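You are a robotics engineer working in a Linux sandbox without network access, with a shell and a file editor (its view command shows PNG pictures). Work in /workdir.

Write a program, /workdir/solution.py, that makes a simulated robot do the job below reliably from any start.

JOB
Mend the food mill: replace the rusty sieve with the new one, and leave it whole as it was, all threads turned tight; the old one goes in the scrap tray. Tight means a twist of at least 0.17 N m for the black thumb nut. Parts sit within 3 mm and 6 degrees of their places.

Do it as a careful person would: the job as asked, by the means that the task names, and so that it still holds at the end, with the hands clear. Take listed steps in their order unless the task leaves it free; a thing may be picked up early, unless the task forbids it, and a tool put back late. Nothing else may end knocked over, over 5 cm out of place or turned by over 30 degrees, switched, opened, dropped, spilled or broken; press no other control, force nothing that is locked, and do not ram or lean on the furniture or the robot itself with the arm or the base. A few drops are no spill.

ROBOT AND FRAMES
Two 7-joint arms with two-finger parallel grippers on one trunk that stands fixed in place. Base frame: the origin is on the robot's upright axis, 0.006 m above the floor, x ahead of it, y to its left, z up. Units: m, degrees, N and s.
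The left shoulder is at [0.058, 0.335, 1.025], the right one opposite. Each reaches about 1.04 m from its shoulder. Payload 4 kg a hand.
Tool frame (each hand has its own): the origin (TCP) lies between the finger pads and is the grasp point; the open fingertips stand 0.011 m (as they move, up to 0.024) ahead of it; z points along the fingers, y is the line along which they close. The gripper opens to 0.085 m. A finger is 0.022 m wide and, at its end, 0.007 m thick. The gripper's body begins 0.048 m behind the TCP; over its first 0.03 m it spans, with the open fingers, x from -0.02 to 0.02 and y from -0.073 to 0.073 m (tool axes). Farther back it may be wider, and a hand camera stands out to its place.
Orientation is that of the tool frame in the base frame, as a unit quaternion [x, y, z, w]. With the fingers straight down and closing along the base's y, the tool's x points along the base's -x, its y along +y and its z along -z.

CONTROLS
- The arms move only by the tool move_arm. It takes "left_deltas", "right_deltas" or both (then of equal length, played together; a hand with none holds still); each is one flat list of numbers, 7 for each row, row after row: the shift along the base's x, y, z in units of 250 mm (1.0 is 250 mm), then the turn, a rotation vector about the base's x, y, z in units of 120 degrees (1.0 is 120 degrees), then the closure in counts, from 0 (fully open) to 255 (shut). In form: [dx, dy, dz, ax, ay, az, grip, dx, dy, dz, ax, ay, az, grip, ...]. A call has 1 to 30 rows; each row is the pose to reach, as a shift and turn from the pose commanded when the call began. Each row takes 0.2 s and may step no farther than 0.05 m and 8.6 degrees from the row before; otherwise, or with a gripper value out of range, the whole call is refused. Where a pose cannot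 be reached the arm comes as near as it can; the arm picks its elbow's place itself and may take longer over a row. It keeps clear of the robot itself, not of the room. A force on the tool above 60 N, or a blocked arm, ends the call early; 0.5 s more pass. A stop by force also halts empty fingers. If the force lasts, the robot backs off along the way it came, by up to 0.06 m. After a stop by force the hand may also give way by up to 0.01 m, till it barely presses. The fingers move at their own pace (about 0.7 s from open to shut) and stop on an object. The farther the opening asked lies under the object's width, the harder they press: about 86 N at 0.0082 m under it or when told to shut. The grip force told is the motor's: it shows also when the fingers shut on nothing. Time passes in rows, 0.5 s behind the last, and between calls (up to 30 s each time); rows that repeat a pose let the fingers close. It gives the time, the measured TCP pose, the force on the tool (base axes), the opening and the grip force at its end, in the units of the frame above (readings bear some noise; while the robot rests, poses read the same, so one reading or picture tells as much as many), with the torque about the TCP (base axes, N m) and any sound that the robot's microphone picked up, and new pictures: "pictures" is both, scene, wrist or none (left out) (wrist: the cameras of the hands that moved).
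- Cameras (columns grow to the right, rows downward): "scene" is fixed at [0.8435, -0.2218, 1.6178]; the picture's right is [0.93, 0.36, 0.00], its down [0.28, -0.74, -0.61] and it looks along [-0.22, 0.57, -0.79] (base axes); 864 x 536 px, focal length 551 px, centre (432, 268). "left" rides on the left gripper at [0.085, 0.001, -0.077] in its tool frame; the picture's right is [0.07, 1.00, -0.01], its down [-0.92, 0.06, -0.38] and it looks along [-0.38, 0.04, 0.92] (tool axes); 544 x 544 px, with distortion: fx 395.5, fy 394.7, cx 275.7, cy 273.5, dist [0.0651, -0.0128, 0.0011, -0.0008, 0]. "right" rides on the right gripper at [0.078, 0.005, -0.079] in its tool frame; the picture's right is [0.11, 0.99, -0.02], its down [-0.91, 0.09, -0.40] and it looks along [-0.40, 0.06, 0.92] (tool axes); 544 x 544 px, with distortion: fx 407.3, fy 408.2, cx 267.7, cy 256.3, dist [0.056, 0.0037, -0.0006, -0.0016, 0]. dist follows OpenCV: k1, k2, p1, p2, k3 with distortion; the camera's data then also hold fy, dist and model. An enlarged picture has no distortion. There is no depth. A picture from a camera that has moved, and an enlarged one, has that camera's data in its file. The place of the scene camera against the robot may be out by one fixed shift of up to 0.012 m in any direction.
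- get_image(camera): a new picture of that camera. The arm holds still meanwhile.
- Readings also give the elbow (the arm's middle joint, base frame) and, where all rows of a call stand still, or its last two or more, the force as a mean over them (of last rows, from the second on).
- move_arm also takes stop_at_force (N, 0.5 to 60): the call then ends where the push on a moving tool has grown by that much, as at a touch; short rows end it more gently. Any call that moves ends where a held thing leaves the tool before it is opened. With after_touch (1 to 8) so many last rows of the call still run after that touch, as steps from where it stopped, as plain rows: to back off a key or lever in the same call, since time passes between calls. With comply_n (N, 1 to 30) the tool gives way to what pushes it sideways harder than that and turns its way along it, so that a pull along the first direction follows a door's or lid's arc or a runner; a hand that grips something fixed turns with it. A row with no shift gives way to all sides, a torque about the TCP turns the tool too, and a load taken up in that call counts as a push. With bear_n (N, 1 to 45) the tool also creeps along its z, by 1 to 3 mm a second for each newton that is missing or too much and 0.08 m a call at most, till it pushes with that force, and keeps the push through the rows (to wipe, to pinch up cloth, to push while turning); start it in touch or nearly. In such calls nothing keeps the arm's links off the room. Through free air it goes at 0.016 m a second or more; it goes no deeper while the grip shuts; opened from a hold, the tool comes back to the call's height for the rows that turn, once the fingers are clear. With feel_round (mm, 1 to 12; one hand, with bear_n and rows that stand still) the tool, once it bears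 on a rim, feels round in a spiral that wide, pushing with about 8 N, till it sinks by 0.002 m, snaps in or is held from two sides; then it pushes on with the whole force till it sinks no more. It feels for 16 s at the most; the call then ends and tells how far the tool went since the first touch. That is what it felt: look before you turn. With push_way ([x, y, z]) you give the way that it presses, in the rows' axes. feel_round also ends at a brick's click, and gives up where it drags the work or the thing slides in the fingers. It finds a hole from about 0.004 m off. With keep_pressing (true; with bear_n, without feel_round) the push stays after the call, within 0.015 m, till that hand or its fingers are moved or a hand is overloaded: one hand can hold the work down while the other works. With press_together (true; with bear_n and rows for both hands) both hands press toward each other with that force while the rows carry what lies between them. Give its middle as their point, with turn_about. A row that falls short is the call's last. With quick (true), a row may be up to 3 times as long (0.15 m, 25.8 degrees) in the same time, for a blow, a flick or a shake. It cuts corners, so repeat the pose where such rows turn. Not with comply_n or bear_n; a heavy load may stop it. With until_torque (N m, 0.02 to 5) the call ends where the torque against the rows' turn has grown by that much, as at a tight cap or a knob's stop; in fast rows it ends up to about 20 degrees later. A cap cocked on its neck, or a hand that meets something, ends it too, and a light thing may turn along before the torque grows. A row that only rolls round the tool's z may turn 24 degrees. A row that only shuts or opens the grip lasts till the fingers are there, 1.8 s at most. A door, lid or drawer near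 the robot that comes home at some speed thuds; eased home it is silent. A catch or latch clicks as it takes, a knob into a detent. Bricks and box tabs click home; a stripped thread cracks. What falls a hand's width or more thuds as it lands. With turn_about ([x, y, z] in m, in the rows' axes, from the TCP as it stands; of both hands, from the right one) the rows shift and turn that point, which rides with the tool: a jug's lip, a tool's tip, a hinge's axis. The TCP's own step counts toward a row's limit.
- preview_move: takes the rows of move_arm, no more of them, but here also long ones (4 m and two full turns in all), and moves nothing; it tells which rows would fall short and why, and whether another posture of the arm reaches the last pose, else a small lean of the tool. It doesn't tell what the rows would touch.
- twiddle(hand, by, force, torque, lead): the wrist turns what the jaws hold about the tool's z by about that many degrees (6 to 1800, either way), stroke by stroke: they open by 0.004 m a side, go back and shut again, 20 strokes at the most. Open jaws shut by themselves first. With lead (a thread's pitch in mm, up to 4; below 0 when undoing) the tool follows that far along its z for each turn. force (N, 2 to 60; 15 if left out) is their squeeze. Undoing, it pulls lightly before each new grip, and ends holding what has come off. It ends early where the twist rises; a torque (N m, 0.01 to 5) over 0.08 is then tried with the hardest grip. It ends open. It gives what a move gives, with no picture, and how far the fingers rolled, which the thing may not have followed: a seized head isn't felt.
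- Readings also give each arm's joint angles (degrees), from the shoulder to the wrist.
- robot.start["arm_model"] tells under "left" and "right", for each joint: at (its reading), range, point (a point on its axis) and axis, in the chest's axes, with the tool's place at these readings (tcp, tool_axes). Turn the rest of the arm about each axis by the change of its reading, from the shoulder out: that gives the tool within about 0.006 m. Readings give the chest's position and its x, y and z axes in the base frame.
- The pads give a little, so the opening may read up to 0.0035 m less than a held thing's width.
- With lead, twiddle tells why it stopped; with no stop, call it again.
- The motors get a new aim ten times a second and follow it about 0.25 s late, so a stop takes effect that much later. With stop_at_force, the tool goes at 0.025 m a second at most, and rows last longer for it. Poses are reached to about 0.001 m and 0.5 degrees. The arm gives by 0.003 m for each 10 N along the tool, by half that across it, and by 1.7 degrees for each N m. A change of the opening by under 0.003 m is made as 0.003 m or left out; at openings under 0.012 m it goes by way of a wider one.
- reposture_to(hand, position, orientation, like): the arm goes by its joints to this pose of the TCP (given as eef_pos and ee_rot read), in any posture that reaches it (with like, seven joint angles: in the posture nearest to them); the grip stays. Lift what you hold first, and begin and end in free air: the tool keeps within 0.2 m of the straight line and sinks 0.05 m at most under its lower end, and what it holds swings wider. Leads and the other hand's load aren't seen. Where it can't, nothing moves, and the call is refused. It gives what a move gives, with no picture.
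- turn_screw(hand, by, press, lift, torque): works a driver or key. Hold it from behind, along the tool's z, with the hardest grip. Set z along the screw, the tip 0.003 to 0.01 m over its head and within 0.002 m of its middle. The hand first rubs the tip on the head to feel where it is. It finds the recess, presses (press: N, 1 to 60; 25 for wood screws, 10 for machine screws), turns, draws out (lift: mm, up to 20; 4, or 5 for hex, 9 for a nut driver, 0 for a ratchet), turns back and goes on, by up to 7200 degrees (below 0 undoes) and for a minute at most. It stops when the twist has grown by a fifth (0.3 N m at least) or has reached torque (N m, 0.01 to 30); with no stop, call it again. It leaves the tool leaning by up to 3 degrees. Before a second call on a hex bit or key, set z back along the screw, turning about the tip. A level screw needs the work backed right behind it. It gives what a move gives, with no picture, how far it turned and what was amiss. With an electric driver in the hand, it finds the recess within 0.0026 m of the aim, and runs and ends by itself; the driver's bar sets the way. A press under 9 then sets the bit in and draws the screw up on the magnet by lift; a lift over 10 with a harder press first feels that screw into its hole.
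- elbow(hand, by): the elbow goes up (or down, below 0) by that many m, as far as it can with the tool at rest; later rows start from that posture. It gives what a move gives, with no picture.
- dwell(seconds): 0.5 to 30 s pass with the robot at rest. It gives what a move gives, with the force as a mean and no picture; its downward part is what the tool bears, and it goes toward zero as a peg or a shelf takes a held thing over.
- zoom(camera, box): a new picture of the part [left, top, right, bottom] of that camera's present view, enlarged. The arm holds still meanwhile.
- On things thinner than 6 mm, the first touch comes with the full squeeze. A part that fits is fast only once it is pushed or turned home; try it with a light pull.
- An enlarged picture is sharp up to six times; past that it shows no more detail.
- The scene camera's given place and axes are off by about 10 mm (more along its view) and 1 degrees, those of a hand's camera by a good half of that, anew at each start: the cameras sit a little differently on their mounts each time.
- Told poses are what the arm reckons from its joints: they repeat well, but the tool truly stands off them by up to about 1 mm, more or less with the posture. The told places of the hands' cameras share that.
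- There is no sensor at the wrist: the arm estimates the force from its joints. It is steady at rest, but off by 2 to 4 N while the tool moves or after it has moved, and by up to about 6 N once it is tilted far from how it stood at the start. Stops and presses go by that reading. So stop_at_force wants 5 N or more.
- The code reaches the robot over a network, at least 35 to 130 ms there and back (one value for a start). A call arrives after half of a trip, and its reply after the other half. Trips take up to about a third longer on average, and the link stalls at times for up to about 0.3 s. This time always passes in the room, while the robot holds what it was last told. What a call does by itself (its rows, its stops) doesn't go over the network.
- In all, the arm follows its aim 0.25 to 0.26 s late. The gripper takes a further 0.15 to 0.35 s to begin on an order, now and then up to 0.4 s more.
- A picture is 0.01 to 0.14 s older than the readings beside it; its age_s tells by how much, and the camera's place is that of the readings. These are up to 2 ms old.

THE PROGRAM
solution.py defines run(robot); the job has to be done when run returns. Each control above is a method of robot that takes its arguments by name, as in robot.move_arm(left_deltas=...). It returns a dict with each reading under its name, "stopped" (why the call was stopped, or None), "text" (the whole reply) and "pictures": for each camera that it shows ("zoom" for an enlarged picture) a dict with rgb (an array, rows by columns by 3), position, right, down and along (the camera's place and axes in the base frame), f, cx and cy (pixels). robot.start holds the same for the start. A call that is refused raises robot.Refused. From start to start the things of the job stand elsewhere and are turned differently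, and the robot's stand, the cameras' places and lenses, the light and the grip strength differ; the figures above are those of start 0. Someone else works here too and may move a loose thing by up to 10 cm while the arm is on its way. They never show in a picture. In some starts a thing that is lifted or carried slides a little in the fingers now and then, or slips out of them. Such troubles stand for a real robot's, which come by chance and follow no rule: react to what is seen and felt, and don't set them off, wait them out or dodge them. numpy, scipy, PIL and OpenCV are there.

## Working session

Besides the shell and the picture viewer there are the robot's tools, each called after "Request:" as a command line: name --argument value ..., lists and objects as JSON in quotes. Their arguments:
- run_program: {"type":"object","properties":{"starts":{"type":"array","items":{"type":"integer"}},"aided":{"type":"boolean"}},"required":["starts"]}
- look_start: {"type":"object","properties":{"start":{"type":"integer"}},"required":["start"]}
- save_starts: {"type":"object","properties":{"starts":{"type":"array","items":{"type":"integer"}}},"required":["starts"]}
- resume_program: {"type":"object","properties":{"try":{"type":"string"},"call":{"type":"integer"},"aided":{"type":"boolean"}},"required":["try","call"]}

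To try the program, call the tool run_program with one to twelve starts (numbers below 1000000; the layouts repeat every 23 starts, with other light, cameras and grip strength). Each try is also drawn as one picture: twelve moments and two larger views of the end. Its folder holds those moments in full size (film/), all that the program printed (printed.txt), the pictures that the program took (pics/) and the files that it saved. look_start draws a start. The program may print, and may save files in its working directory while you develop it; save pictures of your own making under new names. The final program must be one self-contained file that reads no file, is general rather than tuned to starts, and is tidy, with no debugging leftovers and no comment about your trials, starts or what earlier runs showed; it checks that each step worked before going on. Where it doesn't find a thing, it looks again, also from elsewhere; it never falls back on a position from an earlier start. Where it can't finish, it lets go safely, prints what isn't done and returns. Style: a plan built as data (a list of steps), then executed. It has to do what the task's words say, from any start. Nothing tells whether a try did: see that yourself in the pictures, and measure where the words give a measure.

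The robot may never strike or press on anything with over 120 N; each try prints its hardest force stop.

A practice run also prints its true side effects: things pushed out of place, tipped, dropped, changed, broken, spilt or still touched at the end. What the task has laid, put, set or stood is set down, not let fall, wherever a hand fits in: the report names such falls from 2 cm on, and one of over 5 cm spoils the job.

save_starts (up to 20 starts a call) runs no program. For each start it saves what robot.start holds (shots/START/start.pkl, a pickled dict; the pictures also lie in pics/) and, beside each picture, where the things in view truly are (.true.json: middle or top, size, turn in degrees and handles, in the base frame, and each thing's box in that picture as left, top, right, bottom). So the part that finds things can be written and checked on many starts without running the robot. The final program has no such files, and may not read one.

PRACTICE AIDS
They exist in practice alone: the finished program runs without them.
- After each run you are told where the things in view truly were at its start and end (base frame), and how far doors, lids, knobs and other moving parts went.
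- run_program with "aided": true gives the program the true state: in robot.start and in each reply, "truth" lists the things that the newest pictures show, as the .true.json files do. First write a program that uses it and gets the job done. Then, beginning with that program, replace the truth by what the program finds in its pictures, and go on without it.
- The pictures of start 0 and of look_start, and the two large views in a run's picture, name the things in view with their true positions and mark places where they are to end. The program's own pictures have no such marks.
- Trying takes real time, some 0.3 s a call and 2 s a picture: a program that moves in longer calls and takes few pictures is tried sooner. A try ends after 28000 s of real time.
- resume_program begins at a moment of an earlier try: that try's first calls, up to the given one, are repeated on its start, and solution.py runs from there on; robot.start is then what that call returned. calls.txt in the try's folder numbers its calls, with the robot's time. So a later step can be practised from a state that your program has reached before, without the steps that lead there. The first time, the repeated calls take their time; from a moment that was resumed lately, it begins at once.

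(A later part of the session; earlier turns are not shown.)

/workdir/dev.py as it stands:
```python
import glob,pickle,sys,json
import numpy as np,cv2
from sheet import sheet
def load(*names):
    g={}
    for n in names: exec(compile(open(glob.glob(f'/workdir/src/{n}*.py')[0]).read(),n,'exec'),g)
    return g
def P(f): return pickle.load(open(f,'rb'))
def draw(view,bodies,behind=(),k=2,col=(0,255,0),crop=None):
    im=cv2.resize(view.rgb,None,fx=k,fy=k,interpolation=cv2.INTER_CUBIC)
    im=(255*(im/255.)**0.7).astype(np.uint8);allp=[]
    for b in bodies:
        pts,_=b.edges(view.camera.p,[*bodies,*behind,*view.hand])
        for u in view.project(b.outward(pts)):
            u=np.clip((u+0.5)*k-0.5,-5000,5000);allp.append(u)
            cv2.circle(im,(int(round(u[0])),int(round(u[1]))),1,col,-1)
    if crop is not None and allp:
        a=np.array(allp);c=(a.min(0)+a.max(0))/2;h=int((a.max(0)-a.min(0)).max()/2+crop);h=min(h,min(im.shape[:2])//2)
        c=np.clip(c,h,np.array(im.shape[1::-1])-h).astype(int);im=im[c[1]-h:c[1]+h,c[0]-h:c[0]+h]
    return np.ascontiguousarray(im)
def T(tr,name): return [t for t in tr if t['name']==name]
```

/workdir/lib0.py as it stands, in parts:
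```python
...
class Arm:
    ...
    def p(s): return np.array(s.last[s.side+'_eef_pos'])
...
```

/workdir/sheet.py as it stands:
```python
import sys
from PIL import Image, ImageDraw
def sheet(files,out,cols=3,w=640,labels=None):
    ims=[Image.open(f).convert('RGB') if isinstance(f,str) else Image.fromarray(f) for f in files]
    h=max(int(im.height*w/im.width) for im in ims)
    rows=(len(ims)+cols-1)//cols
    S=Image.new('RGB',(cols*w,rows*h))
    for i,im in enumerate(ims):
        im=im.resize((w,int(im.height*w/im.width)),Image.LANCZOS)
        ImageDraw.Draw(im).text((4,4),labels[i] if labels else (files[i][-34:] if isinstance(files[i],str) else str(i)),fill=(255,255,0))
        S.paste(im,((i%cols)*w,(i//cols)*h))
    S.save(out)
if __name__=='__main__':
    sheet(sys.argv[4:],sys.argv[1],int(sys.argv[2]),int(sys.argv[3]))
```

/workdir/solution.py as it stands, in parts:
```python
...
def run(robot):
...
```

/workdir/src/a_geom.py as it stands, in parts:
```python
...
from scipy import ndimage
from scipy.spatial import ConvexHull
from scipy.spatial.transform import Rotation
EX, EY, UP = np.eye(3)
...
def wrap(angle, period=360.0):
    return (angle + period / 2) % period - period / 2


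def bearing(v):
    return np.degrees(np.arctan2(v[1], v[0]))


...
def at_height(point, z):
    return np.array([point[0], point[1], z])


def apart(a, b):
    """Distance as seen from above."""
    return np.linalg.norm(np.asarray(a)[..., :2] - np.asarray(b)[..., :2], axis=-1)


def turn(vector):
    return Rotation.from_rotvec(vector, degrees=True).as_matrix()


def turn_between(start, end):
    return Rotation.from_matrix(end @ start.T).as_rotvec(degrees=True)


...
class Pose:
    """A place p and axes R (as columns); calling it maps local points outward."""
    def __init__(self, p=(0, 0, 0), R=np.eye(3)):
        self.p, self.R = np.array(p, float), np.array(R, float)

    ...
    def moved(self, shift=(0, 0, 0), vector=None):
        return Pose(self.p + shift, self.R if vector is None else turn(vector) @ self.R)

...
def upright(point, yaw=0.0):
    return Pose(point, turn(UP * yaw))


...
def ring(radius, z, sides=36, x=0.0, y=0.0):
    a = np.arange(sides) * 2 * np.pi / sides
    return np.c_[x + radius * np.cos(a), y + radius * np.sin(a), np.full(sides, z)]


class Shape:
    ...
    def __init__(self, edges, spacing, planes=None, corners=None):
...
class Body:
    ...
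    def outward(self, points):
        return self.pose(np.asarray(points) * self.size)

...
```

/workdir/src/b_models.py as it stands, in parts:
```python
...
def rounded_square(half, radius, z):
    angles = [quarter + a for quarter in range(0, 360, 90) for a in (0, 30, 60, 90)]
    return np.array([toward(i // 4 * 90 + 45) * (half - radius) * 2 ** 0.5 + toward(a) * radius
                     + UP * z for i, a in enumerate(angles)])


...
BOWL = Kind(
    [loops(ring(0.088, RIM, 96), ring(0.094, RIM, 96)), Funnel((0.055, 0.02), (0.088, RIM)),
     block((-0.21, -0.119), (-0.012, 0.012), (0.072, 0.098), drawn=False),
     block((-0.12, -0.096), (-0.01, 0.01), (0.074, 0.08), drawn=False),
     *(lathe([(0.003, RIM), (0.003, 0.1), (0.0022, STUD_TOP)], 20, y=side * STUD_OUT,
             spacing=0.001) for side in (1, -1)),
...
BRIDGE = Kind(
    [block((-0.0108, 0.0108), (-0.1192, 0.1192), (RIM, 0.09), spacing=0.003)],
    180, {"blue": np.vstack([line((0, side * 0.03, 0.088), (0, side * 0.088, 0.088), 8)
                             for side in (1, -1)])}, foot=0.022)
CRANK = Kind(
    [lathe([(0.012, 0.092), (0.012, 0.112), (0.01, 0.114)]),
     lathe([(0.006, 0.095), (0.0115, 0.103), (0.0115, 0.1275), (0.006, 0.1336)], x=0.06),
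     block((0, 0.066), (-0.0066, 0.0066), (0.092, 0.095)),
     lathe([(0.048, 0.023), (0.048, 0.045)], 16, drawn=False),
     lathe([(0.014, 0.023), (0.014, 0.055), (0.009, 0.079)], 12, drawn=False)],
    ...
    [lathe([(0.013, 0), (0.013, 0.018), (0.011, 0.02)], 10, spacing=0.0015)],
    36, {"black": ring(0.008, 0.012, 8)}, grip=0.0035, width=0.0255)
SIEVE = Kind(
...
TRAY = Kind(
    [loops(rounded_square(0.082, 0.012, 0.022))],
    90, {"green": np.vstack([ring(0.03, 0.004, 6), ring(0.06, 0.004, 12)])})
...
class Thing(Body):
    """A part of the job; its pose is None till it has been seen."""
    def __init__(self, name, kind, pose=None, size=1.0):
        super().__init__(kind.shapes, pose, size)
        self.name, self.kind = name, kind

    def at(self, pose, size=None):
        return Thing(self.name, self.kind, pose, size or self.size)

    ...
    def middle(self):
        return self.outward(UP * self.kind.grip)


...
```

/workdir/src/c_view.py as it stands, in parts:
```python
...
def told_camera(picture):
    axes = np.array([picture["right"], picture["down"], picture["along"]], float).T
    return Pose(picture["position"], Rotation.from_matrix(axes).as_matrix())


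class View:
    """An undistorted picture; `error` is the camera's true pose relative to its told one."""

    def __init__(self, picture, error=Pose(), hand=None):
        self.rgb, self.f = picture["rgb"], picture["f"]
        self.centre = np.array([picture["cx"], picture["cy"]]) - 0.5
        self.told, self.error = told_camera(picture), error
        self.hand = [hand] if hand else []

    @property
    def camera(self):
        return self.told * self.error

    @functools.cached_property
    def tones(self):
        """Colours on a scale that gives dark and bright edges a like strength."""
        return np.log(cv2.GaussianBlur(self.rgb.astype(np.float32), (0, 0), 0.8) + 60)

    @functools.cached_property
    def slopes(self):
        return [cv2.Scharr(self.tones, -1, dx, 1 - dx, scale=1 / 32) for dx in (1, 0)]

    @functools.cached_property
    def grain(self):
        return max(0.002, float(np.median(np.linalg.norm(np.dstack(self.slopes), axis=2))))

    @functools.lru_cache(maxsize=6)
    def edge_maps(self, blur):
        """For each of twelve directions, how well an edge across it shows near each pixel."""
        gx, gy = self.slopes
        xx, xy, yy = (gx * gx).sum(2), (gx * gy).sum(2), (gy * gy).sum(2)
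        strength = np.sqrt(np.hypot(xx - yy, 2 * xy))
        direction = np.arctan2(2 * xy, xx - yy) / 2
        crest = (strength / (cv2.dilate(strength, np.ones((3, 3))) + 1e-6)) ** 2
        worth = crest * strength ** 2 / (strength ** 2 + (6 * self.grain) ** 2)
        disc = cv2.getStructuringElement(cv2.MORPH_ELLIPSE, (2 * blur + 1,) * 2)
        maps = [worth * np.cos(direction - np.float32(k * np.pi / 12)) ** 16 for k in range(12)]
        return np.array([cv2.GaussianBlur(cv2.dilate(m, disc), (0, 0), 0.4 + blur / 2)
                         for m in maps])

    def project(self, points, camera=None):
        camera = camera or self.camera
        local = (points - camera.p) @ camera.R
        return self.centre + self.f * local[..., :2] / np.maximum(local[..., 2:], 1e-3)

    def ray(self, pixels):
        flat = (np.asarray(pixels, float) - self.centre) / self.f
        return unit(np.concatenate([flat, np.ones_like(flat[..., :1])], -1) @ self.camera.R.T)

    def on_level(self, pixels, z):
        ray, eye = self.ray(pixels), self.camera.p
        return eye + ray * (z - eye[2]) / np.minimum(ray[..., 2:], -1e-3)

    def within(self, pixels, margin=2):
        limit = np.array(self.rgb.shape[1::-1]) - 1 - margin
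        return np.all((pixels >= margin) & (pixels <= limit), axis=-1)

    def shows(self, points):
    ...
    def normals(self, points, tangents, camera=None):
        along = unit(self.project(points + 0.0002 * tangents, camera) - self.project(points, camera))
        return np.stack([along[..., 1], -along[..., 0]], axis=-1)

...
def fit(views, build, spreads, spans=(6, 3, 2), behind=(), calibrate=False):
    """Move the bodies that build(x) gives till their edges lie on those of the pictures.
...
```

View /workdir/v/a.jpg

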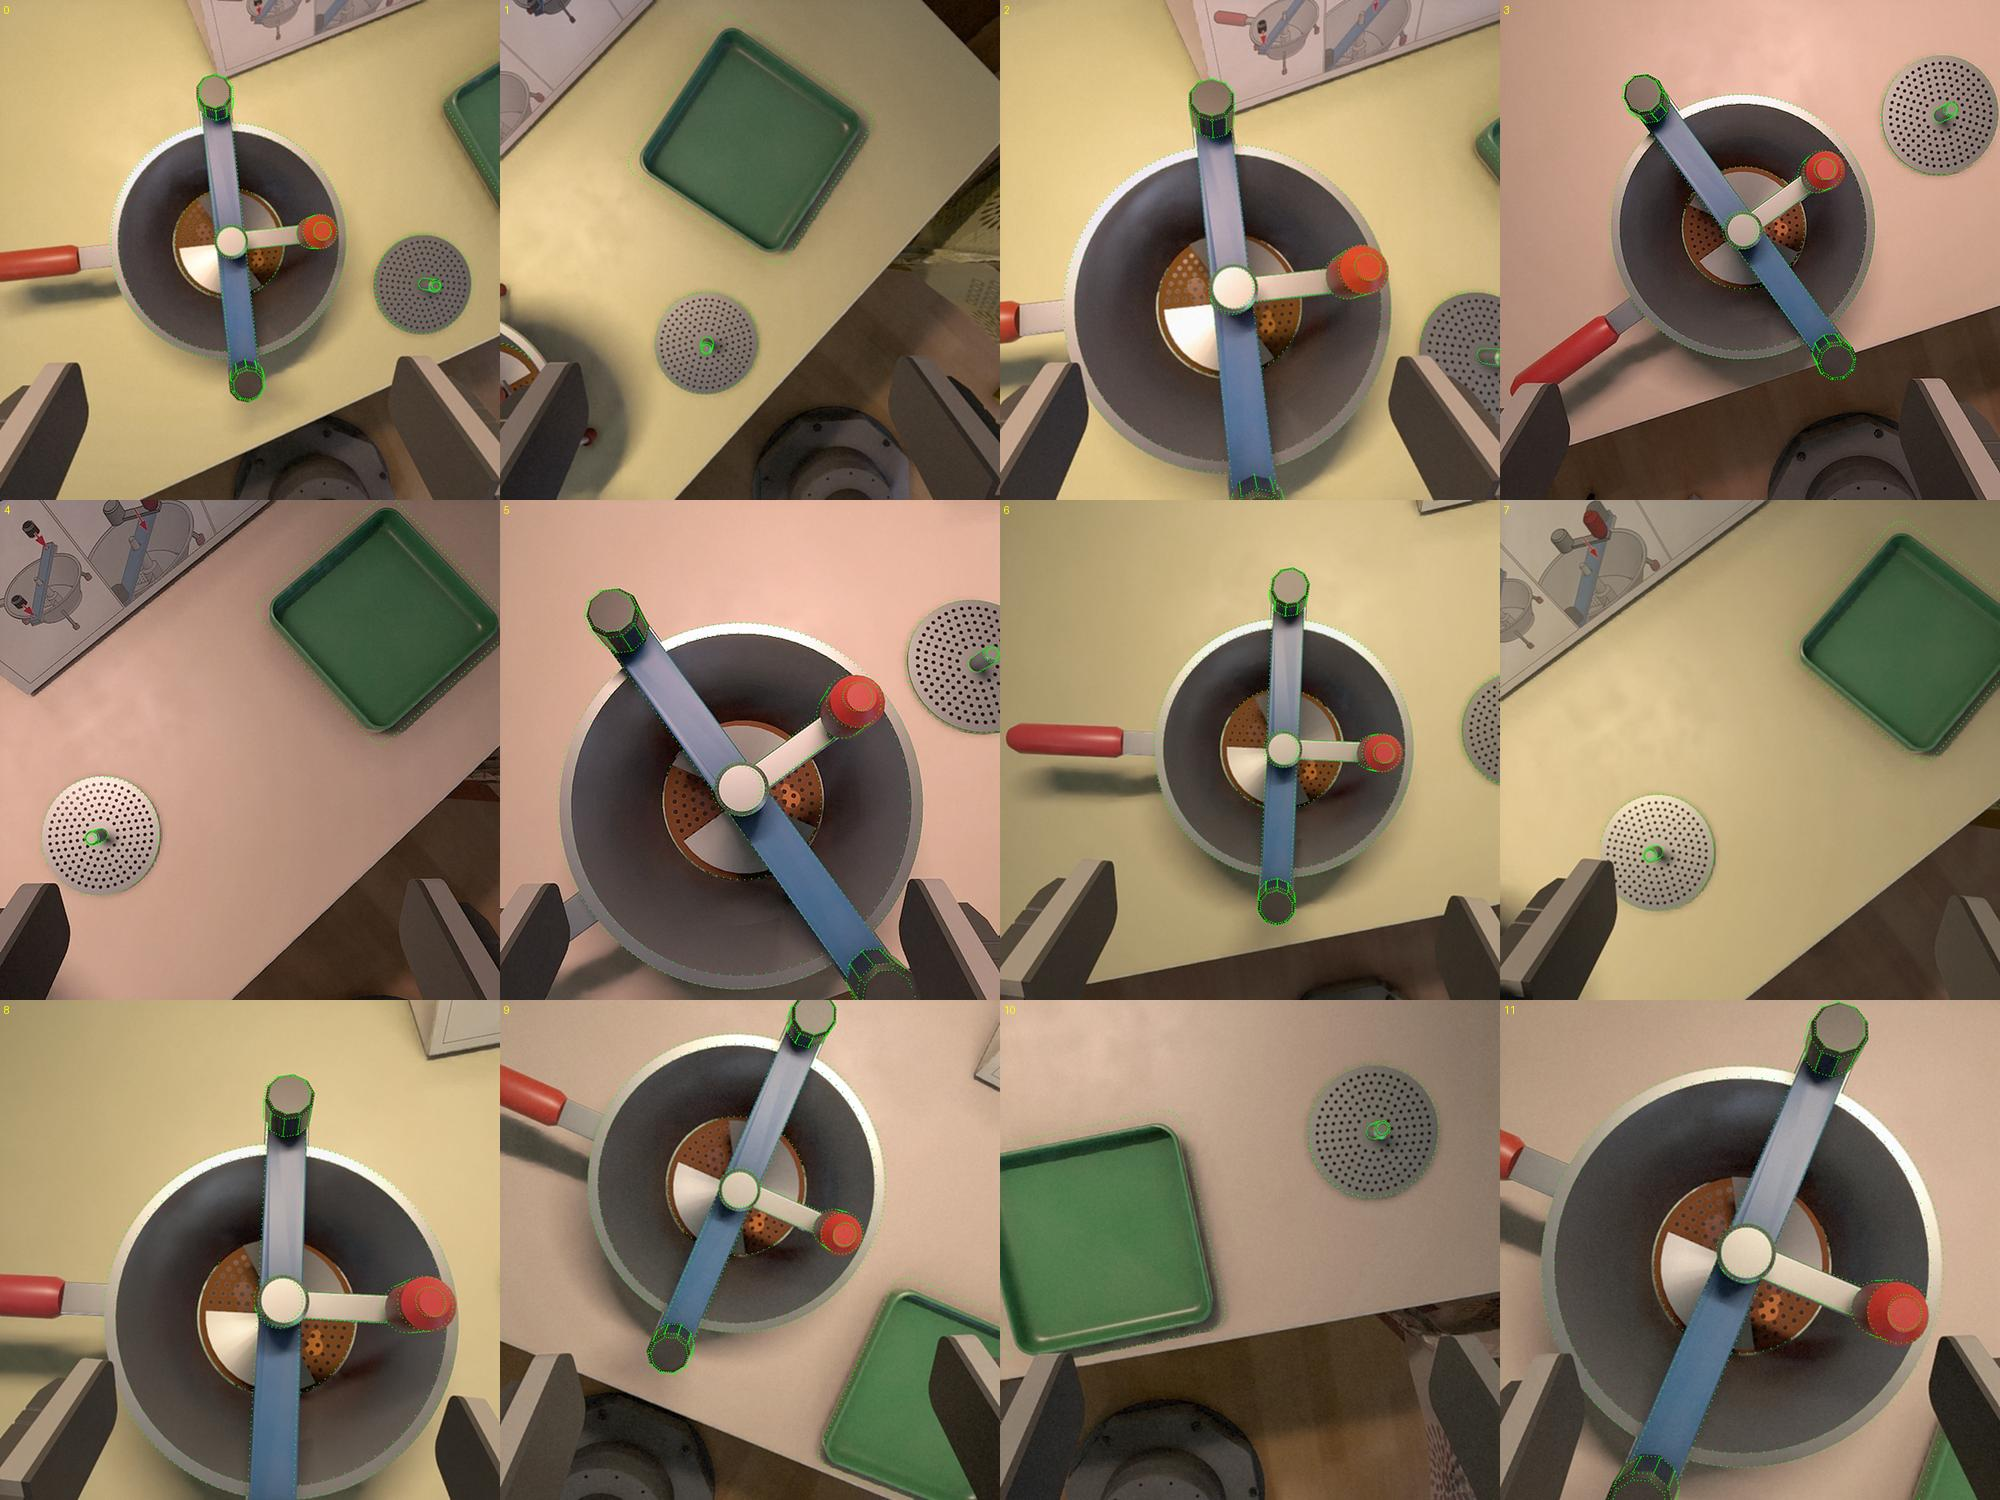

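```bash
cd /workdir && python3 - <<'E'
import re
s=open('src/b_models.py').read()
s=s.replace('''36, {"black": ring(0.008, 0.012, 8)}, grip''','''36, {}, grip''').replace('rounded_square(0.082, 0.012','rounded_square(0.0775, 0.012')
s=s.replace('''        self.name, self.kind = name, kind
''','''        self.name, self.kind, self.share = name, kind, 0.0
''')
open('src/b_models.py','w').write(s)
s=open('src/c_view.py').read()
s=s.replace('''    def __init__(self, picture, error=Pose(), hand=None):''','''    def __init__(self, picture, error=Pose(), hand=()):''').replace('''        self.told, self.error = told_camera(picture), error
        self.hand = [hand] if hand else []
''','''        self.told, self.error, self.hand = told_camera(picture), error, list(hand)
''')
s=s.replace('''    def project(self, points, camera=None):''','''    @functools.cached_property
    def colours(self):
        """For each colour that marks a thing, how well each pixel shows it."""
        red, green, blue = np.log(np.exp(self.tones) - 50).transpose(2, 0, 1)
        ramps = {"red": (red - green, 0.55, 0.85), "blue": (blue - red, -0.1, 0.25),
                 "green": (green - np.maximum(red, blue), 0.05, 0.2),
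                 "rust": (np.minimum(2 * (red - green), red - blue), 0.6, 1.0),
                 "dotted": (self.edge_maps(2).max(0), 0.3, 0.7)}
        return {name: np.clip((value - low) / (high - low), 0, 1)
                for name, (value, low, high) in ramps.items()}

    def mask(self, bodies):
        """The pixels that these bodies cover."""
        mask = np.zeros(self.rgb.shape[:2], np.uint8)
        for body in bodies:
            for shape in body.shapes:
                pixels = np.clip(self.project(body.outward(shape.corners)), -2e4, 2e4)
                cv2.fillConvexPoly(mask, cv2.convexHull(pixels.astype(np.int32)), 1)
        return mask > 0

    @functools.cached_property
    def covered(self):
        return self.mask(self.hand)

    def sample(self, maps, pixels, unseen, *layer):
        """The values of a map at these pixels, and `unseen` where the picture does not tell."""
        u, v = (np.clip(pixels[..., k] + 0.5, 0, self.rgb.shape[1 - k] - 1).astype(int)
                for k in (0, 1))
        return np.where(self.within(pixels) & ~self.covered[v, u], maps[(*layer, v, u)], unseen)

    def project(self, points, camera=None):''')
s=s.replace('''        limit = np.array(self.rgb.shape[1::-1]) - 1 - margin
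        return np.all((pixels >= margin) & (pixels <= limit), axis=-1)
''','''        u, v, (rows, columns) = pixels[..., 0], pixels[..., 1], self.rgb.shape[:2]
        return (u >= margin) & (v >= margin) & (u < columns - 1 - margin) & (v < rows - 1 - margin)
''')
s=re.sub(r'    def shows\(self, points\):.*?return seen\n\n','',s,flags=re.S)
open('src/c_view.py','w').write(s)
E
cat > src/d_find.py <<'E'
def steps_within(span, step):
    count = int(np.ceil(span / step))
    return np.linspace(-span, span, 2 * count + 1)


def regrouped(things, pivot, shift=(0, 0, 0), vector=(0, 0, 0), growth=0.0):
    """The things turned and enlarged about the pivot as one, then shifted."""
    R = turn(vector)
    return [thing.at(Pose(pivot + shift + R @ (thing.pose.p - pivot) * (1 + growth),
                          R @ thing.pose.R), thing.size * (1 + growth)) for thing in things]


def outline(things, eye, behind=()):
    """Points and tangents of the edges that show from the eye."""
    edges = [thing.edges(eye, [*things, *behind]) for thing in things]
    return (np.vstack([thing.outward(points) for thing, (points, _) in zip(things, edges)]),
            np.vstack([tangents @ thing.pose.R.T for thing, (_, tangents) in zip(things, edges)]))


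def centre_of(thing):
    return thing.outward(thing.shapes[0].points.mean(0))


def colour_match(view, things, shifts=np.zeros((1, 3))):
    """How well the marks of the things show their colours, for each shift."""
    matches = [view.sample(view.colours[colour], view.project(thing.outward(points) + shifts[:, None]),
                           0.3).mean(1)
               for thing in things for colour, points in thing.kind.marks.items()]
    return np.prod(np.array(matches) + 0.02, axis=0) ** (1 / len(matches)) if matches else 1.0


def search(view, things, radius, twist=0.0, growth=0.0, behind=(), axis=UP, count=1):
    """Try a group of things on a grid of shifts across the axis, turns about it and sizes.

    Returns the likeliest groups, each narrowed down on ever finer grids.
    """
    pivot, eye = centre_of(things[0]), view.camera.p
    extent = np.linalg.norm(outline(things, eye)[0] - pivot, axis=1).max()
    pixel = np.linalg.norm(pivot - eye) / view.f
    step = max(1.5 * pixel, min(radius / 7, extent / 5, 0.009))
    across = np.linalg.svd([axis])[2][1:]
    grid = np.array(list(itertools.product(steps_within(radius, step), repeat=2)))
    shifts = grid[np.hypot(*grid.T) <= radius + step / 2] @ across
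    trials = list(itertools.product(steps_within(twist, np.degrees(step / extent)),
                                    steps_within(growth, step / extent)))
    scores = np.zeros((len(trials), len(shifts)))
    for row, (angle, factor) in zip(scores, trials):
        group = regrouped(things, pivot, vector=axis * angle, growth=factor)
        points, tangents = outline(group, eye, behind if radius < 0.03 else ())
        if len(points):
            few = np.linspace(0, len(points) - 1, 70).astype(int)
            directions = np.round(bearing(view.normals(points[few], tangents[few]).T) / 15) % 12
            row[:] = view.sample(view.edge_maps(int(np.ceil(0.6 * step / pixel))),
                                 view.project(points[few] + shifts[:, None]), 0.2,
                                 directions.astype(int)).mean(1)
            row *= 0.1 + colour_match(view, group, shifts)
    found = []
    for _ in range(count):
        trial, place = np.unravel_index(scores.argmax(), scores.shape)
        angle, factor = trials[trial]
        group = regrouped(things, pivot, shifts[place], axis * angle, factor)
        if step > 2.5 * pixel:
            slack = 1.2 * step / extent
            group, = search(view, group, 1.5 * step, min(twist, np.degrees(slack)),
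                            min(growth, slack), behind, axis)
        found.append(group)
        scores[:, np.linalg.norm(shifts - shifts[place], axis=1) < extent / 2] = 0
    return found


def freedom(shift=0.0, rise=0.0, tilt=0.0, twist=0.0, growth=0.0):
    return np.array([shift, shift, rise, tilt, tilt, twist, growth])


def refine(views, things, together, each=None, behind=(), calibrate=False, spans=(4, 2, 2)):
    """Fit things that may move as one group and, within it, each by itself.

    Returns them at their new poses, each with the share of its edges that was confirmed.
    """
    spreads = np.array([together, *(each or [freedom()] * len(things))])
    free, pivot = spreads > 0, centre_of(things[0])

    def build(x):
        values = np.zeros(spreads.shape)
        values[free] = x[:free.sum()]
        whole, *own = values
        parts = [regrouped([thing], centre_of(thing), v[:3], v[3:6], v[6])[0]
                 for thing, v in zip(things, own)]
        return regrouped(parts, pivot, whole[:3], whole[3:6], whole[6])

    camera = [0.005] * 3 + [0.5] * 3 if calibrate else []
    x, shares = fit(views, build, [*spreads[free], *camera], spans, behind, calibrate)
    for view in views if calibrate else ():
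        view.error = view.error * Pose().moved(x[-6:-3], x[-3:])
    fitted = build(x)
    for thing, share in zip(fitted, shares):
        thing.share = share
    return fitted


def credit(things):
    return np.mean([thing.share for thing in things])


def locate(view, things, radius, twist=0.0, growth=0.0, behind=(), each=None):
    """The group of things as it stands within radius of where it is expected, or None."""
    together = freedom(shift=0.003, twist=3 * (twist > 0), growth=0.02 * (growth > 0))
    groups = search(view, things, radius, twist, growth, behind, count=1 if radius < 0.03 else 3)
    groups = [refine([view], group, together, each, behind) for group in groups
              if colour_match(view, group) > 0.25]
    return max((group for group in groups if credit(group) > 0.5), key=credit, default=None)


def calibrate(views, sightings):
    """Find how the hand's camera truly sits, from one group of things sighted in each view."""
    group = sightings[0]
    pivot, keys = centre_of(group[0]), np.vstack([ring(0.09, 0.08, 8), [UP * 0.11]])
    pixels = [view.project(seen[0].outward(keys)) for view, seen in zip(views, sightings)]
    spreads = np.r_[freedom(0.03, 0.03, 0.01, 5, 0.1), [0.006] * 3, [0.6] * 3]

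    def state(x):
        x = x * spreads
        return regrouped(group, pivot, x[:3], x[3:6], x[6]), Pose().moved(x[7:10], x[10:])

    def misfit(x):
        things, error = state(x)
        return np.r_[x, np.ravel([view.project(things[0].outward(keys), view.told * error)
                                  for view in views]) - np.ravel(pixels)]

    things, error = state(least_squares(misfit, np.zeros(len(spreads))).x)
    for view in views:
        view.error = error
    return things


E
sed -i 's/^from scipy.spatial import ConvexHull/from scipy.optimize import least_squares\nfrom scipy.spatial import ConvexHull/' src/a_geom.py
cat > t4.py <<'E'
from dev import *
import time
globals().update(load('a_','b_','c_','d_'))
for s in range(23):
    st=P(f'shots/{s}/start.pkl');tr=json.load(open(f'shots/{s}/pics/000_scene.true.json'))['things']
    v=View(st['pictures']['scene']);t=time.time()
    M=upright((0.6,0,0.72));g=[Thing('',K,M,0.96) for K in (BOWL,BRIDGE,CRANK)]
    places=np.array([(x,y,0) for x in steps_within(0.45,0.008) for y in steps_within(1,0.008)])
    places=places[v.sample(ndimage.maximum_filter(v.colours['red'],90),v.project(places+M.p+UP*.1),0)>0.5]
    sc=np.array([colour_match(v,regrouped(g,M.p,vector=UP*a),places) for a in range(0,360,5)])
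    a,i=np.unravel_index(sc.argmax(),sc.shape);b=T(tr,'blue mill bridge')[0]
    sec=sc[:,apart(places,places[i])>0.1].max()
    print(s,len(places),round(sc.max(),2),round(sec,2),((places[i]+M.p-b['centre'])[:2]*1000).round(),wrap(a*5-b['yaw']),round(time.time()-t,1))
E
python3 t4.py
```

```text
0 4184 0.99 0.17 [-0. 11.] 1.0 1.1
1 4907 1.02 0.18 [-15.  39.] 3.0 1.1
2 2980 0.99 0.17 [-6. 17.] -3.0 0.8
3 4193 1.01 0.2 [-24.   8.] 1.0 1.0
4 3687 0.96 0.18 [ 11. -33.] 3.0 1.0
5 3925 0.91 0.17 [ 25. -27.] 0.0 1.0
6 4025 0.97 0.18 [-22. -22.] -2.0 1.0
7 3768 0.95 0.19 [ 40. -18.] 2.0 0.9
8 4373 1.02 0.32 [-16. -35.] 2.0 1.0
9 3762 1.02 0.19 [ 1. -4.] 3.0 0.9
10 5210 1.02 0.3 [-9. 13.] 0.0 1.1
11 4341 0.96 0.25 [ 17. -38.] 3.0 1.0
12 5910 1.01 0.47 [-31. -16.] -1.0 1.2
13 5929 0.96 0.37 [11. 23.] 4.0 1.2
14 4394 0.98 0.25 [  4. -40.] 2.0 1.0
15 5348 1.0 0.18 [-11. -15.] -1.0 1.1
16 4617 1.01 0.19 [13. -8.] 2.0 1.0
17 3344 0.95 0.19 [ 2. 18.] 1.0 0.8
18 3466 0.94 0.38 [-16.  -9.] 3.0 0.9
19 5119 1.02 0.28 [ -4. -20.] -1.0 1.1
20 5442 0.93 0.33 [8. 1.] 1.0 1.1
21 3585 0.95 0.18 [ -8. -14.] -3.0 0.9
22 4977 0.99 0.31 [10. -7.] 1.0 1.1
```

```bash
cd /workdir && cat >> dev.py <<'E'
def HV(g,f,err=None):
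    pic=P(f);return g['View'](pic,err or g['Pose'](),[g['fingers'](g['Pose'](*pic['tool'][:2]),pic['tool'][2])])
def mm(v): return (np.array(v)*1000).round(1).tolist()
E
cat > t5.py <<'E'
from dev import *
import time
G=load('a_','b_','c_','d_');globals().update(G)
cal=P('cal.pkl');ims=[]
for s in (22,8,16,17):
    d=f'runs/015_start{s}';tr=P(d+'/start.pkl')['truth'];b=T(tr,'blue mill bridge')[0];k=b['size'][1]/0.2385;table=T(tr,'new sieve')[0]['foot_top_z'][0]
    M=upright(at_height(b['centre'],0.72)+[0.03,-0.03,0],b['yaw']+5);g=[Thing('',K,M,0.96) for K in (BOWL,BRIDGE,CRANK)]
    views=[HV(G,f'{d}/{n}.pkl') for n in('v0','m3','m0','m2')];S=[];t=time.time()
    for i,v in enumerate(views):
        g=locate(v,g,*((0.12,15,0.1) if i==0 else (0.04,3,0.1)))
        g=refine([v],g,freedom(0.003,0.01,1,2,0.03));S.append(g);print('  ',[round(x.share,2) for x in g],round(time.time()-t,1))
    g=calibrate(views,S)
    for sp in ((6,3,2),(2,2)):
        g=refine(views,g,freedom(.005,.005,0,2,0.02),[freedom(),freedom(.0005,.0002,0,.3),freedom(.0005,.0002,0.3,2)],calibrate=True,spans=sp)
    e=views[0].error
    print(s,mm(e.p),mm(cal[s][0]),turn_between(cal[s][1],e.R).round(2),mm(g[1].pose.p-at_height(b['centre'],table)),round(g[0].size/k,4),[round(x.share,2) for x in g],round(time.time()-t,1))
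    v=HV(G,f'{d}/v1.pkl',e);c=v.on_level(v.centre,g[0].pose.p[2])
    for K,nm,tw,gr in((SIEVE,'new sieve',0,0),(TRAY,'scrap',45,0.1),(NUT,'scrap',18,0)):
        t=time.time();r=locate(v,[Thing('',K,upright(c),g[0].size if K is not TRAY else 1)],0.35,tw,gr)
        tt=T(tr,nm)[0]
        print('   ',nm,r and (mm(r[0].pose.p-tt.get('centre',tt.get('top'))),round(r[0].share,2),round(r[0].size,3),tt['size']),round(time.time()-t,1))
E
python3 t5.py 2>&1 | sed 's/np.float64//g'
```

```text
   [(0.66), (0.77), (0.88)] 5.3
   [(0.78), (0.6), (0.84)] 9.1
   [(0.66), (0.81), (0.87)] 13.0
   [(0.63), (0.76), (0.74)] 17.4
22 [-0.5, 0.1, 6.4] [-1.0, 0.1, 6.4] [-0.02 -0.17  1.02] [-1.2, 1.7, -0.5] 1.0026 [(0.61), (0.76), (0.83)] 17.8
    new sieve ([-0.4, 2.9, -12.3], (0.65), (0.996), [0.104, 0.104, 0.024]) 0.6
    scrap ([1.8, -0.5, -4.7], (0.96), (1.018), [0.154, 0.154]) 4.8
    scrap None 1.4
   [(0.67), (0.73), (0.95)] 5.5
   [(0.64), (0.72), (0.85)] 9.5
   [(0.7), (0.77), (0.83)] 14.3
   [(0.65), (0.71), (0.68)] 18.2
8 [-2.2, -1.5, 12.9] [-1.8, -1.6, 12.7] [ 0.07  0.07 -0.14] [-0.5, -0.5, -0.4] 1.0007 [(0.66), (0.76), (0.82)] 18.5
    new sieve ([0.4, -0.7, -12.2], (0.89), (0.994), [0.104, 0.104, 0.024]) 0.5
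    scrap ([2.1, -1.1, -3.6], (0.78), (0.974), [0.147, 0.147]) 3.9
    scrap None 1.5
   [(0.68), (0.75), (0.9)] 5.3
   [(0.8), (0.6), (0.8)] 9.2
   [(0.76), (0.8), (0.87)] 14.3
   [(0.78), (0.82), (0.77)] 18.3
16 [0.3, -2.7, 0.2] [0.5, -2.6, 0.2] [-0.02  0.05  0.04] [-0.5, -1.0, -0.3] 1.0 [(0.75), (0.79), (0.86)] 18.6
    new sieve ([-0.6, -0.3, -12.1], (0.83), (0.977), [0.102, 0.102, 0.023]) 0.6
    scrap ([-0.5, -1.0, -2.5], (0.92), (0.924), [0.139, 0.139]) 3.5
    scrap None 1.4
   [(0.66), (0.69), (0.92)] 6.0
Traceback (most recent call last):
  File "/workdir/t5.py", line 11, in <module>
    g=refine([v],g,freedom(0.003,0.01,1,2,0.03));S.append(g);print('  ',[round(x.share,2) for x in g],round(time.time()-t,1))
  File "d_", line 80, in refine
TypeError: object of type 'NoneType' has no len()
```

```bash
cd /workdir && cat > t6.py <<'E'
from dev import *
import time,cProfile
G=load('a_','b_','c_','d_');globals().update(G)
cal=P('cal.pkl');ims=[]
for s in (17,):
    d=f'runs/015_start{s}';tr=P(d+'/start.pkl')['truth'];b=T(tr,'blue mill bridge')[0];k=b['size'][1]/0.2385;table=T(tr,'new sieve')[0]['foot_top_z'][0]
    M=upright(at_height(b['centre'],0.72)+[0.03,-0.03,0],b['yaw']+5);g=[Thing('',K,M,0.96) for K in (BOWL,BRIDGE,CRANK)]
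    views=[HV(G,f'{d}/{n}.pkl') for n in('v0','m3','m0','m2')];S=[];t=time.time()
    g=locate(views[0],g,0.12,15,0.1);ims.append(draw(views[0],g));print(g[0].pose.p,g[0].size,k,table,cal[s])
    g=refine(views[:1],g,freedom(0.003,0.01,1,2,0.03));ims.append(draw(views[1],g));print(g[0].pose.p,g[0].size,g[0].pose.tilt)
    cProfile.run('r=search(views[1],g,0.04,3,0.1)','/tmp/prof')
    ims.append(draw(views[1],r[0]))
    g=refine(views[1:2],r[0],freedom(0.003,0,0,2,0.03));ims.append(draw(views[1],g));print([x.share for x in g],colour_match(views[1],g))
sheet(ims,'v/a.jpg',2,700)
import pstats;pstats.Stats('/tmp/prof').sort_stats('tottime').print_stats(5)
E
python3 t6.py 2>&1 | sed 's/np.float64//g' | grep -v '^$'
```

```text
[ 0.66134164 -0.44798506  0.71655217] 1.003097831261208 0.9937106918238994 0.717 (array([-0.00881699, -0.00523564,  0.0032246 ]), array([[ 9.99835238e-01, -1.81466635e-02,  4.42222588e-04],
       [ 1.81477548e-02,  9.99831927e-01, -2.60316983e-03],
       [-3.94909415e-04,  2.61076627e-03,  9.99996514e-01]]))
[ 0.66135196 -0.44721284  0.71657551] 1.0031032733485137 0.6235308296566469
[(0.5069252077562327), (0.5290322580645161), (0.28225806451612906)] [0.64407915]
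Tue Jan  5 02:09:41 2027    /tmp/prof
         257159 function calls (257156 primitive calls) in 2.220 seconds
   Ordered by: internal time
   List reduced from 158 to 5 due to restriction <5>
   ncalls  tottime  percall  cumtime  percall filename:lineno(function)
        3    0.562    0.187    0.714    0.238 c_:33(edge_maps)
     9660    0.545    0.000    0.849    0.000 a_:131(hides)
    28987    0.375    0.000    0.375    0.000 {method 'reduce' of 'numpy.ufunc' objects}
      908    0.130    0.000    0.172    0.000 c_:71(sample)
     1366    0.087    0.000    0.098    0.000 c_:77(project)
```

View /workdir/v/a.jpg

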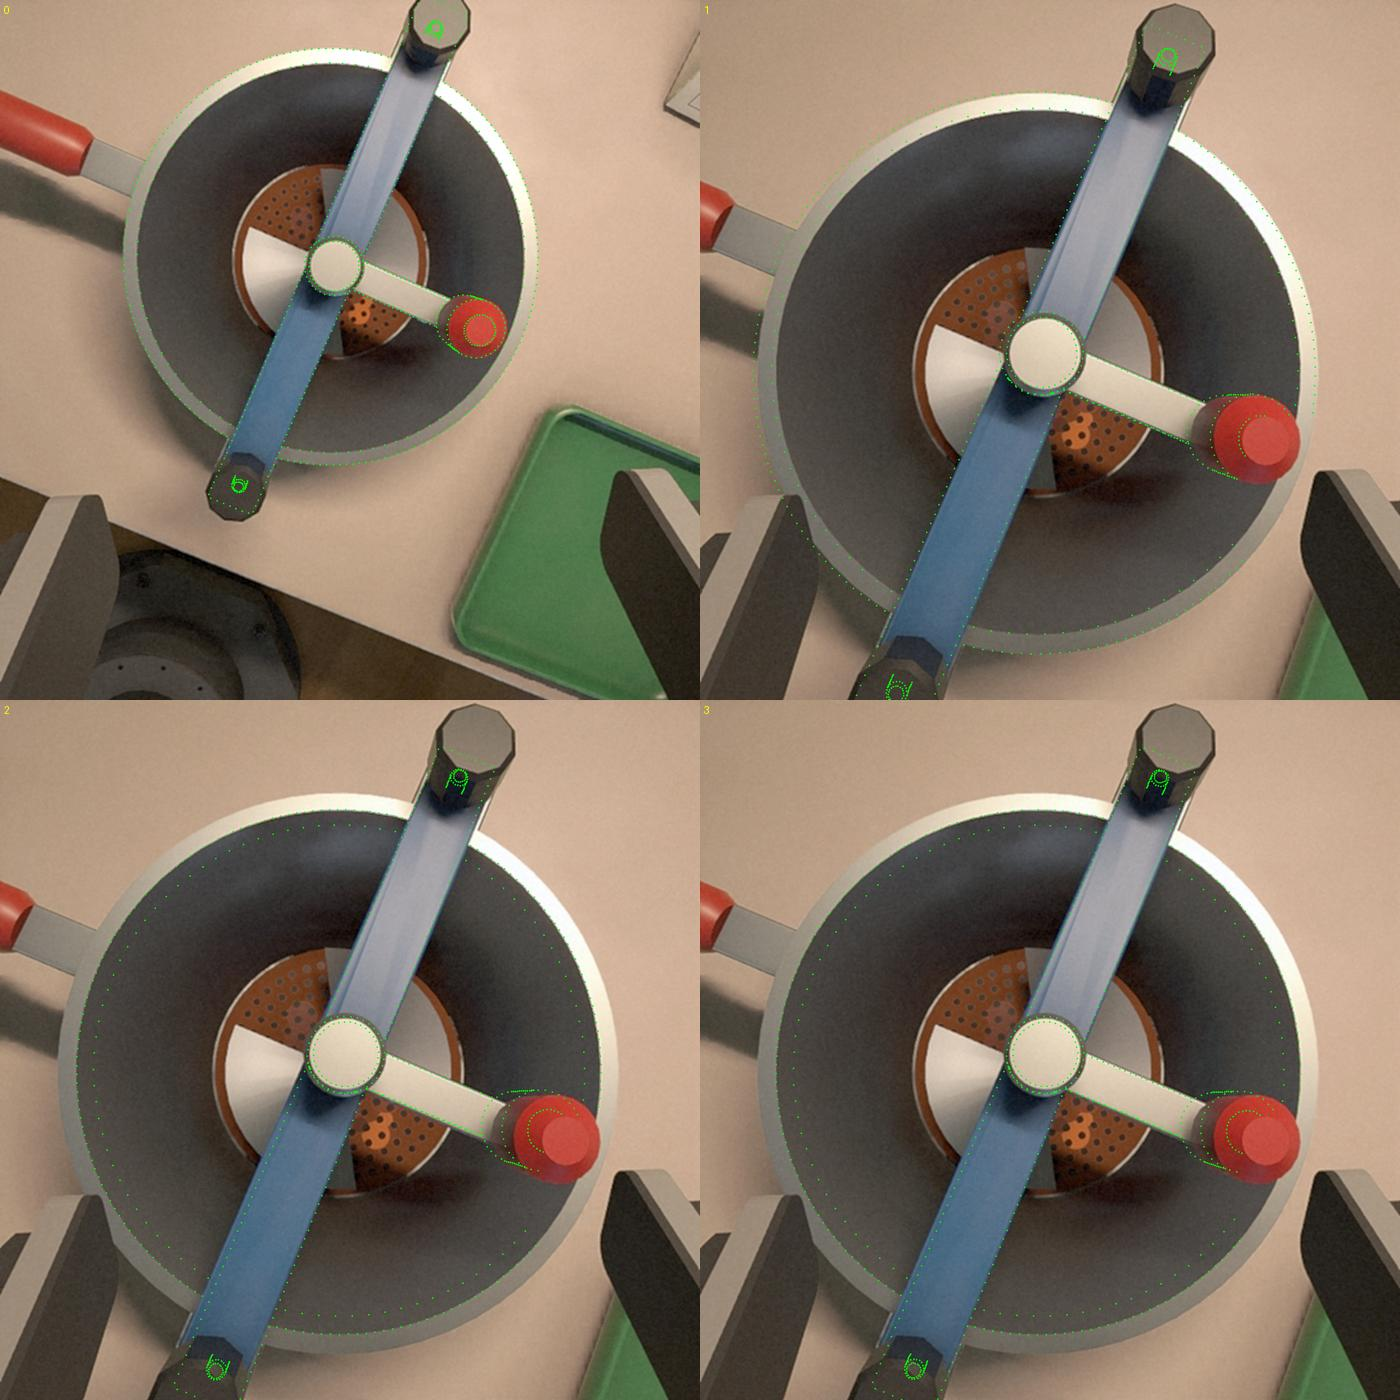

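```bash
cd /workdir && python3 - <<'E'
s=open('src/d_find.py').read()
a=s.index('    trials = list(itertools.product(steps_within(twist');b=s.index('def freedom')
s=s[:a]+'''    angles, factors = steps_within(twist, np.degrees(step / extent)), steps_within(growth, step / extent)
    maps = view.edge_maps(int(np.ceil(0.6 * step / pixel)))
    scores = np.zeros((len(angles), len(factors), len(shifts)))
    for rows, angle in zip(scores, angles):
        group = regrouped(things, pivot, vector=axis * angle)
        points, tangents = outline(group, eye, behind if radius < 0.03 else ())
        if len(points):
            few = np.linspace(0, len(points) - 1, 40 + 30 * len(things)).astype(int)
            layers = np.round(bearing(view.normals(points[few], tangents[few]).T) / 15) % 12
            for row, factor in zip(rows, factors):
                places = points[few] + (points[few] - pivot) * factor + shifts[:, None]
                row[:] = view.sample(maps, view.project(places), 0.2, layers.astype(int)).mean(1)
            rows *= 0.1 + colour_match(view, group, shifts)
    found = []
    for _ in range(count):
        a, f, s = np.unravel_index(scores.argmax(), scores.shape)
        group = regrouped(things, pivot, shifts[s], axis * angles[a], factors[f])
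        if step > 2.5 * pixel:
            slack = 2 * step / extent
            group, = search(view, group, 2 * step, min(twist, np.degrees(slack)),
                            min(growth, 1.5 * slack), behind, axis)
        found.append(group)
        scores[..., np.linalg.norm(shifts - shifts[s], axis=1) < extent / 2] = 0
    return found


'''+s[b:]
s=s.replace('min(radius / 7, extent / 5, 0.009)','min(radius / 5, extent / 5, 0.009)')
open('src/d_find.py','w').write(s)
E
python3 t5.py 2>&1 | sed 's/np.float64//g' | grep -v '^   \['
cat > src/e_table.py <<'E'
class Table:
    """A map of where the table's top has been seen to be bare."""

    CELL = 0.005

    def __init__(self, middle):
        self.height = middle[2]
        offsets = steps_within(0.8, self.CELL)
        self.cells = middle + np.dstack([*np.meshgrid(offsets, offsets, indexing="ij"),
                                         np.zeros((len(offsets),) * 2)])
        self.bare = np.zeros(self.cells.shape[:2], bool)

    def update(self, view, seeds=None):
        """Take as bare the smooth patches of the picture that lie mostly on known table."""
        slope = np.linalg.norm(np.dstack(view.slopes), axis=2)
        soft = cv2.morphologyEx(slope, cv2.MORPH_OPEN, np.ones((7, 7)))
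        edges = cv2.dilate((slope - soft > 0.02 + 2 * view.grain).astype(np.uint8), np.ones((3, 3)))
        patches, count = ndimage.label((edges == 0) & ~view.covered)
        labels = view.sample(patches, view.project(self.cells), -1)
        seen = labels >= 0
        votes = np.bincount(labels[seen & (self.bare if seeds is None else seeds)], minlength=count + 1)
        votes[0] = 0
        sizes = np.bincount(labels[seen], minlength=count + 1)
        table = votes > np.maximum(0.4 * sizes, 150) if seeds is None else votes == votes.max()
        self.bare[seen] = table[labels[seen]]

    def margin(self, points):
        """How far the table is bare round these points."""
        index = np.clip(np.round((points - self.cells[0, 0])[..., :2] / self.CELL), 0, len(self.bare) - 1)
        return ndimage.distance_transform_edt(self.bare)[tuple(index.astype(int).T)] * self.CELL


E
cat > t7.py <<'E'
from dev import *
globals().update(load('a_','b_','c_','d_','e_'));ims=[]
for s in range(23):
    st=P(f'shots/{s}/start.pkl');tr=json.load(open(f'shots/{s}/pics/000_scene.true.json'))['things']
    v=View(st['pictures']['scene']);b=T(tr,'blue mill bridge')[0];c=at_height(b['centre'],T(tr,'new sieve')[0]['foot_top_z'][0])
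    t=Table(c);t.update(v,apart(t.cells,c)<0.2)
    im=cv2.remap(v.rgb,v.project(t.cells).astype(np.float32),None,1);im[t.bare,2]=255
    cv2.circle(im,tuple(int(x) for x in ((np.array([.06,.33*np.sign(c[1])])-t.cells[0,0,:2])/.005)[::-1]),136,(0,255,0))
    ims.append(np.ascontiguousarray(im[::-1,::-1][40:240]))
sheet(ims,'v/a.jpg',5,380)
E
python3 t7.py
```

```text
22 [-0.5, 0.1, 6.4] [-1.0, 0.1, 6.4] [-0.02 -0.17  1.01] [-1.2, 1.7, -0.5] 1.0026 [(0.61), (0.76), (0.83)] 8.1
    new sieve ([-0.4, 3.0, -12.3], (0.66), (0.996), [0.104, 0.104, 0.024]) 1.0
    scrap ([1.8, -0.5, -4.7], (0.96), (1.018), [0.154, 0.154]) 3.1
    scrap None 0.9
8 [-2.2, -1.5, 12.9] [-1.8, -1.6, 12.7] [ 0.07  0.07 -0.14] [-0.5, -0.5, -0.4] 1.0007 [(0.66), (0.76), (0.82)] 10.3
    new sieve ([0.4, -0.7, -12.2], (0.89), (0.994), [0.104, 0.104, 0.024]) 1.0
    scrap ([3.6, -1.2, -3.6], (0.96), (0.976), [0.147, 0.147]) 3.4
    scrap None 1.2
16 [0.3, -2.7, 0.2] [0.5, -2.6, 0.2] [-0.02  0.05  0.04] [-0.5, -1.0, -0.3] 1.0 [(0.75), (0.79), (0.86)] 10.2
    new sieve ([-0.6, -0.3, -12.1], (0.83), (0.977), [0.102, 0.102, 0.023]) 0.8
    scrap ([0.2, -0.2, -2.3], (0.95), (0.916), [0.139, 0.139]) 3.0
    scrap None 1.0
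17 [-8.6, -5.4, 2.7] [-8.8, -5.2, 3.2] [-0.06 -0.07  0.23] [-0.2, 1.6, -0.7] 1.0004 [(0.66), (0.72), (0.83)] 10.6
    new sieve ([-1.4, 1.6, -12.7], (0.78), (0.994), [0.103, 0.103, 0.024]) 0.8
    scrap ([1.4, -6.5, -2.9], (0.85), (0.917), [0.149, 0.149]) 2.9
    scrap None 1.0
```

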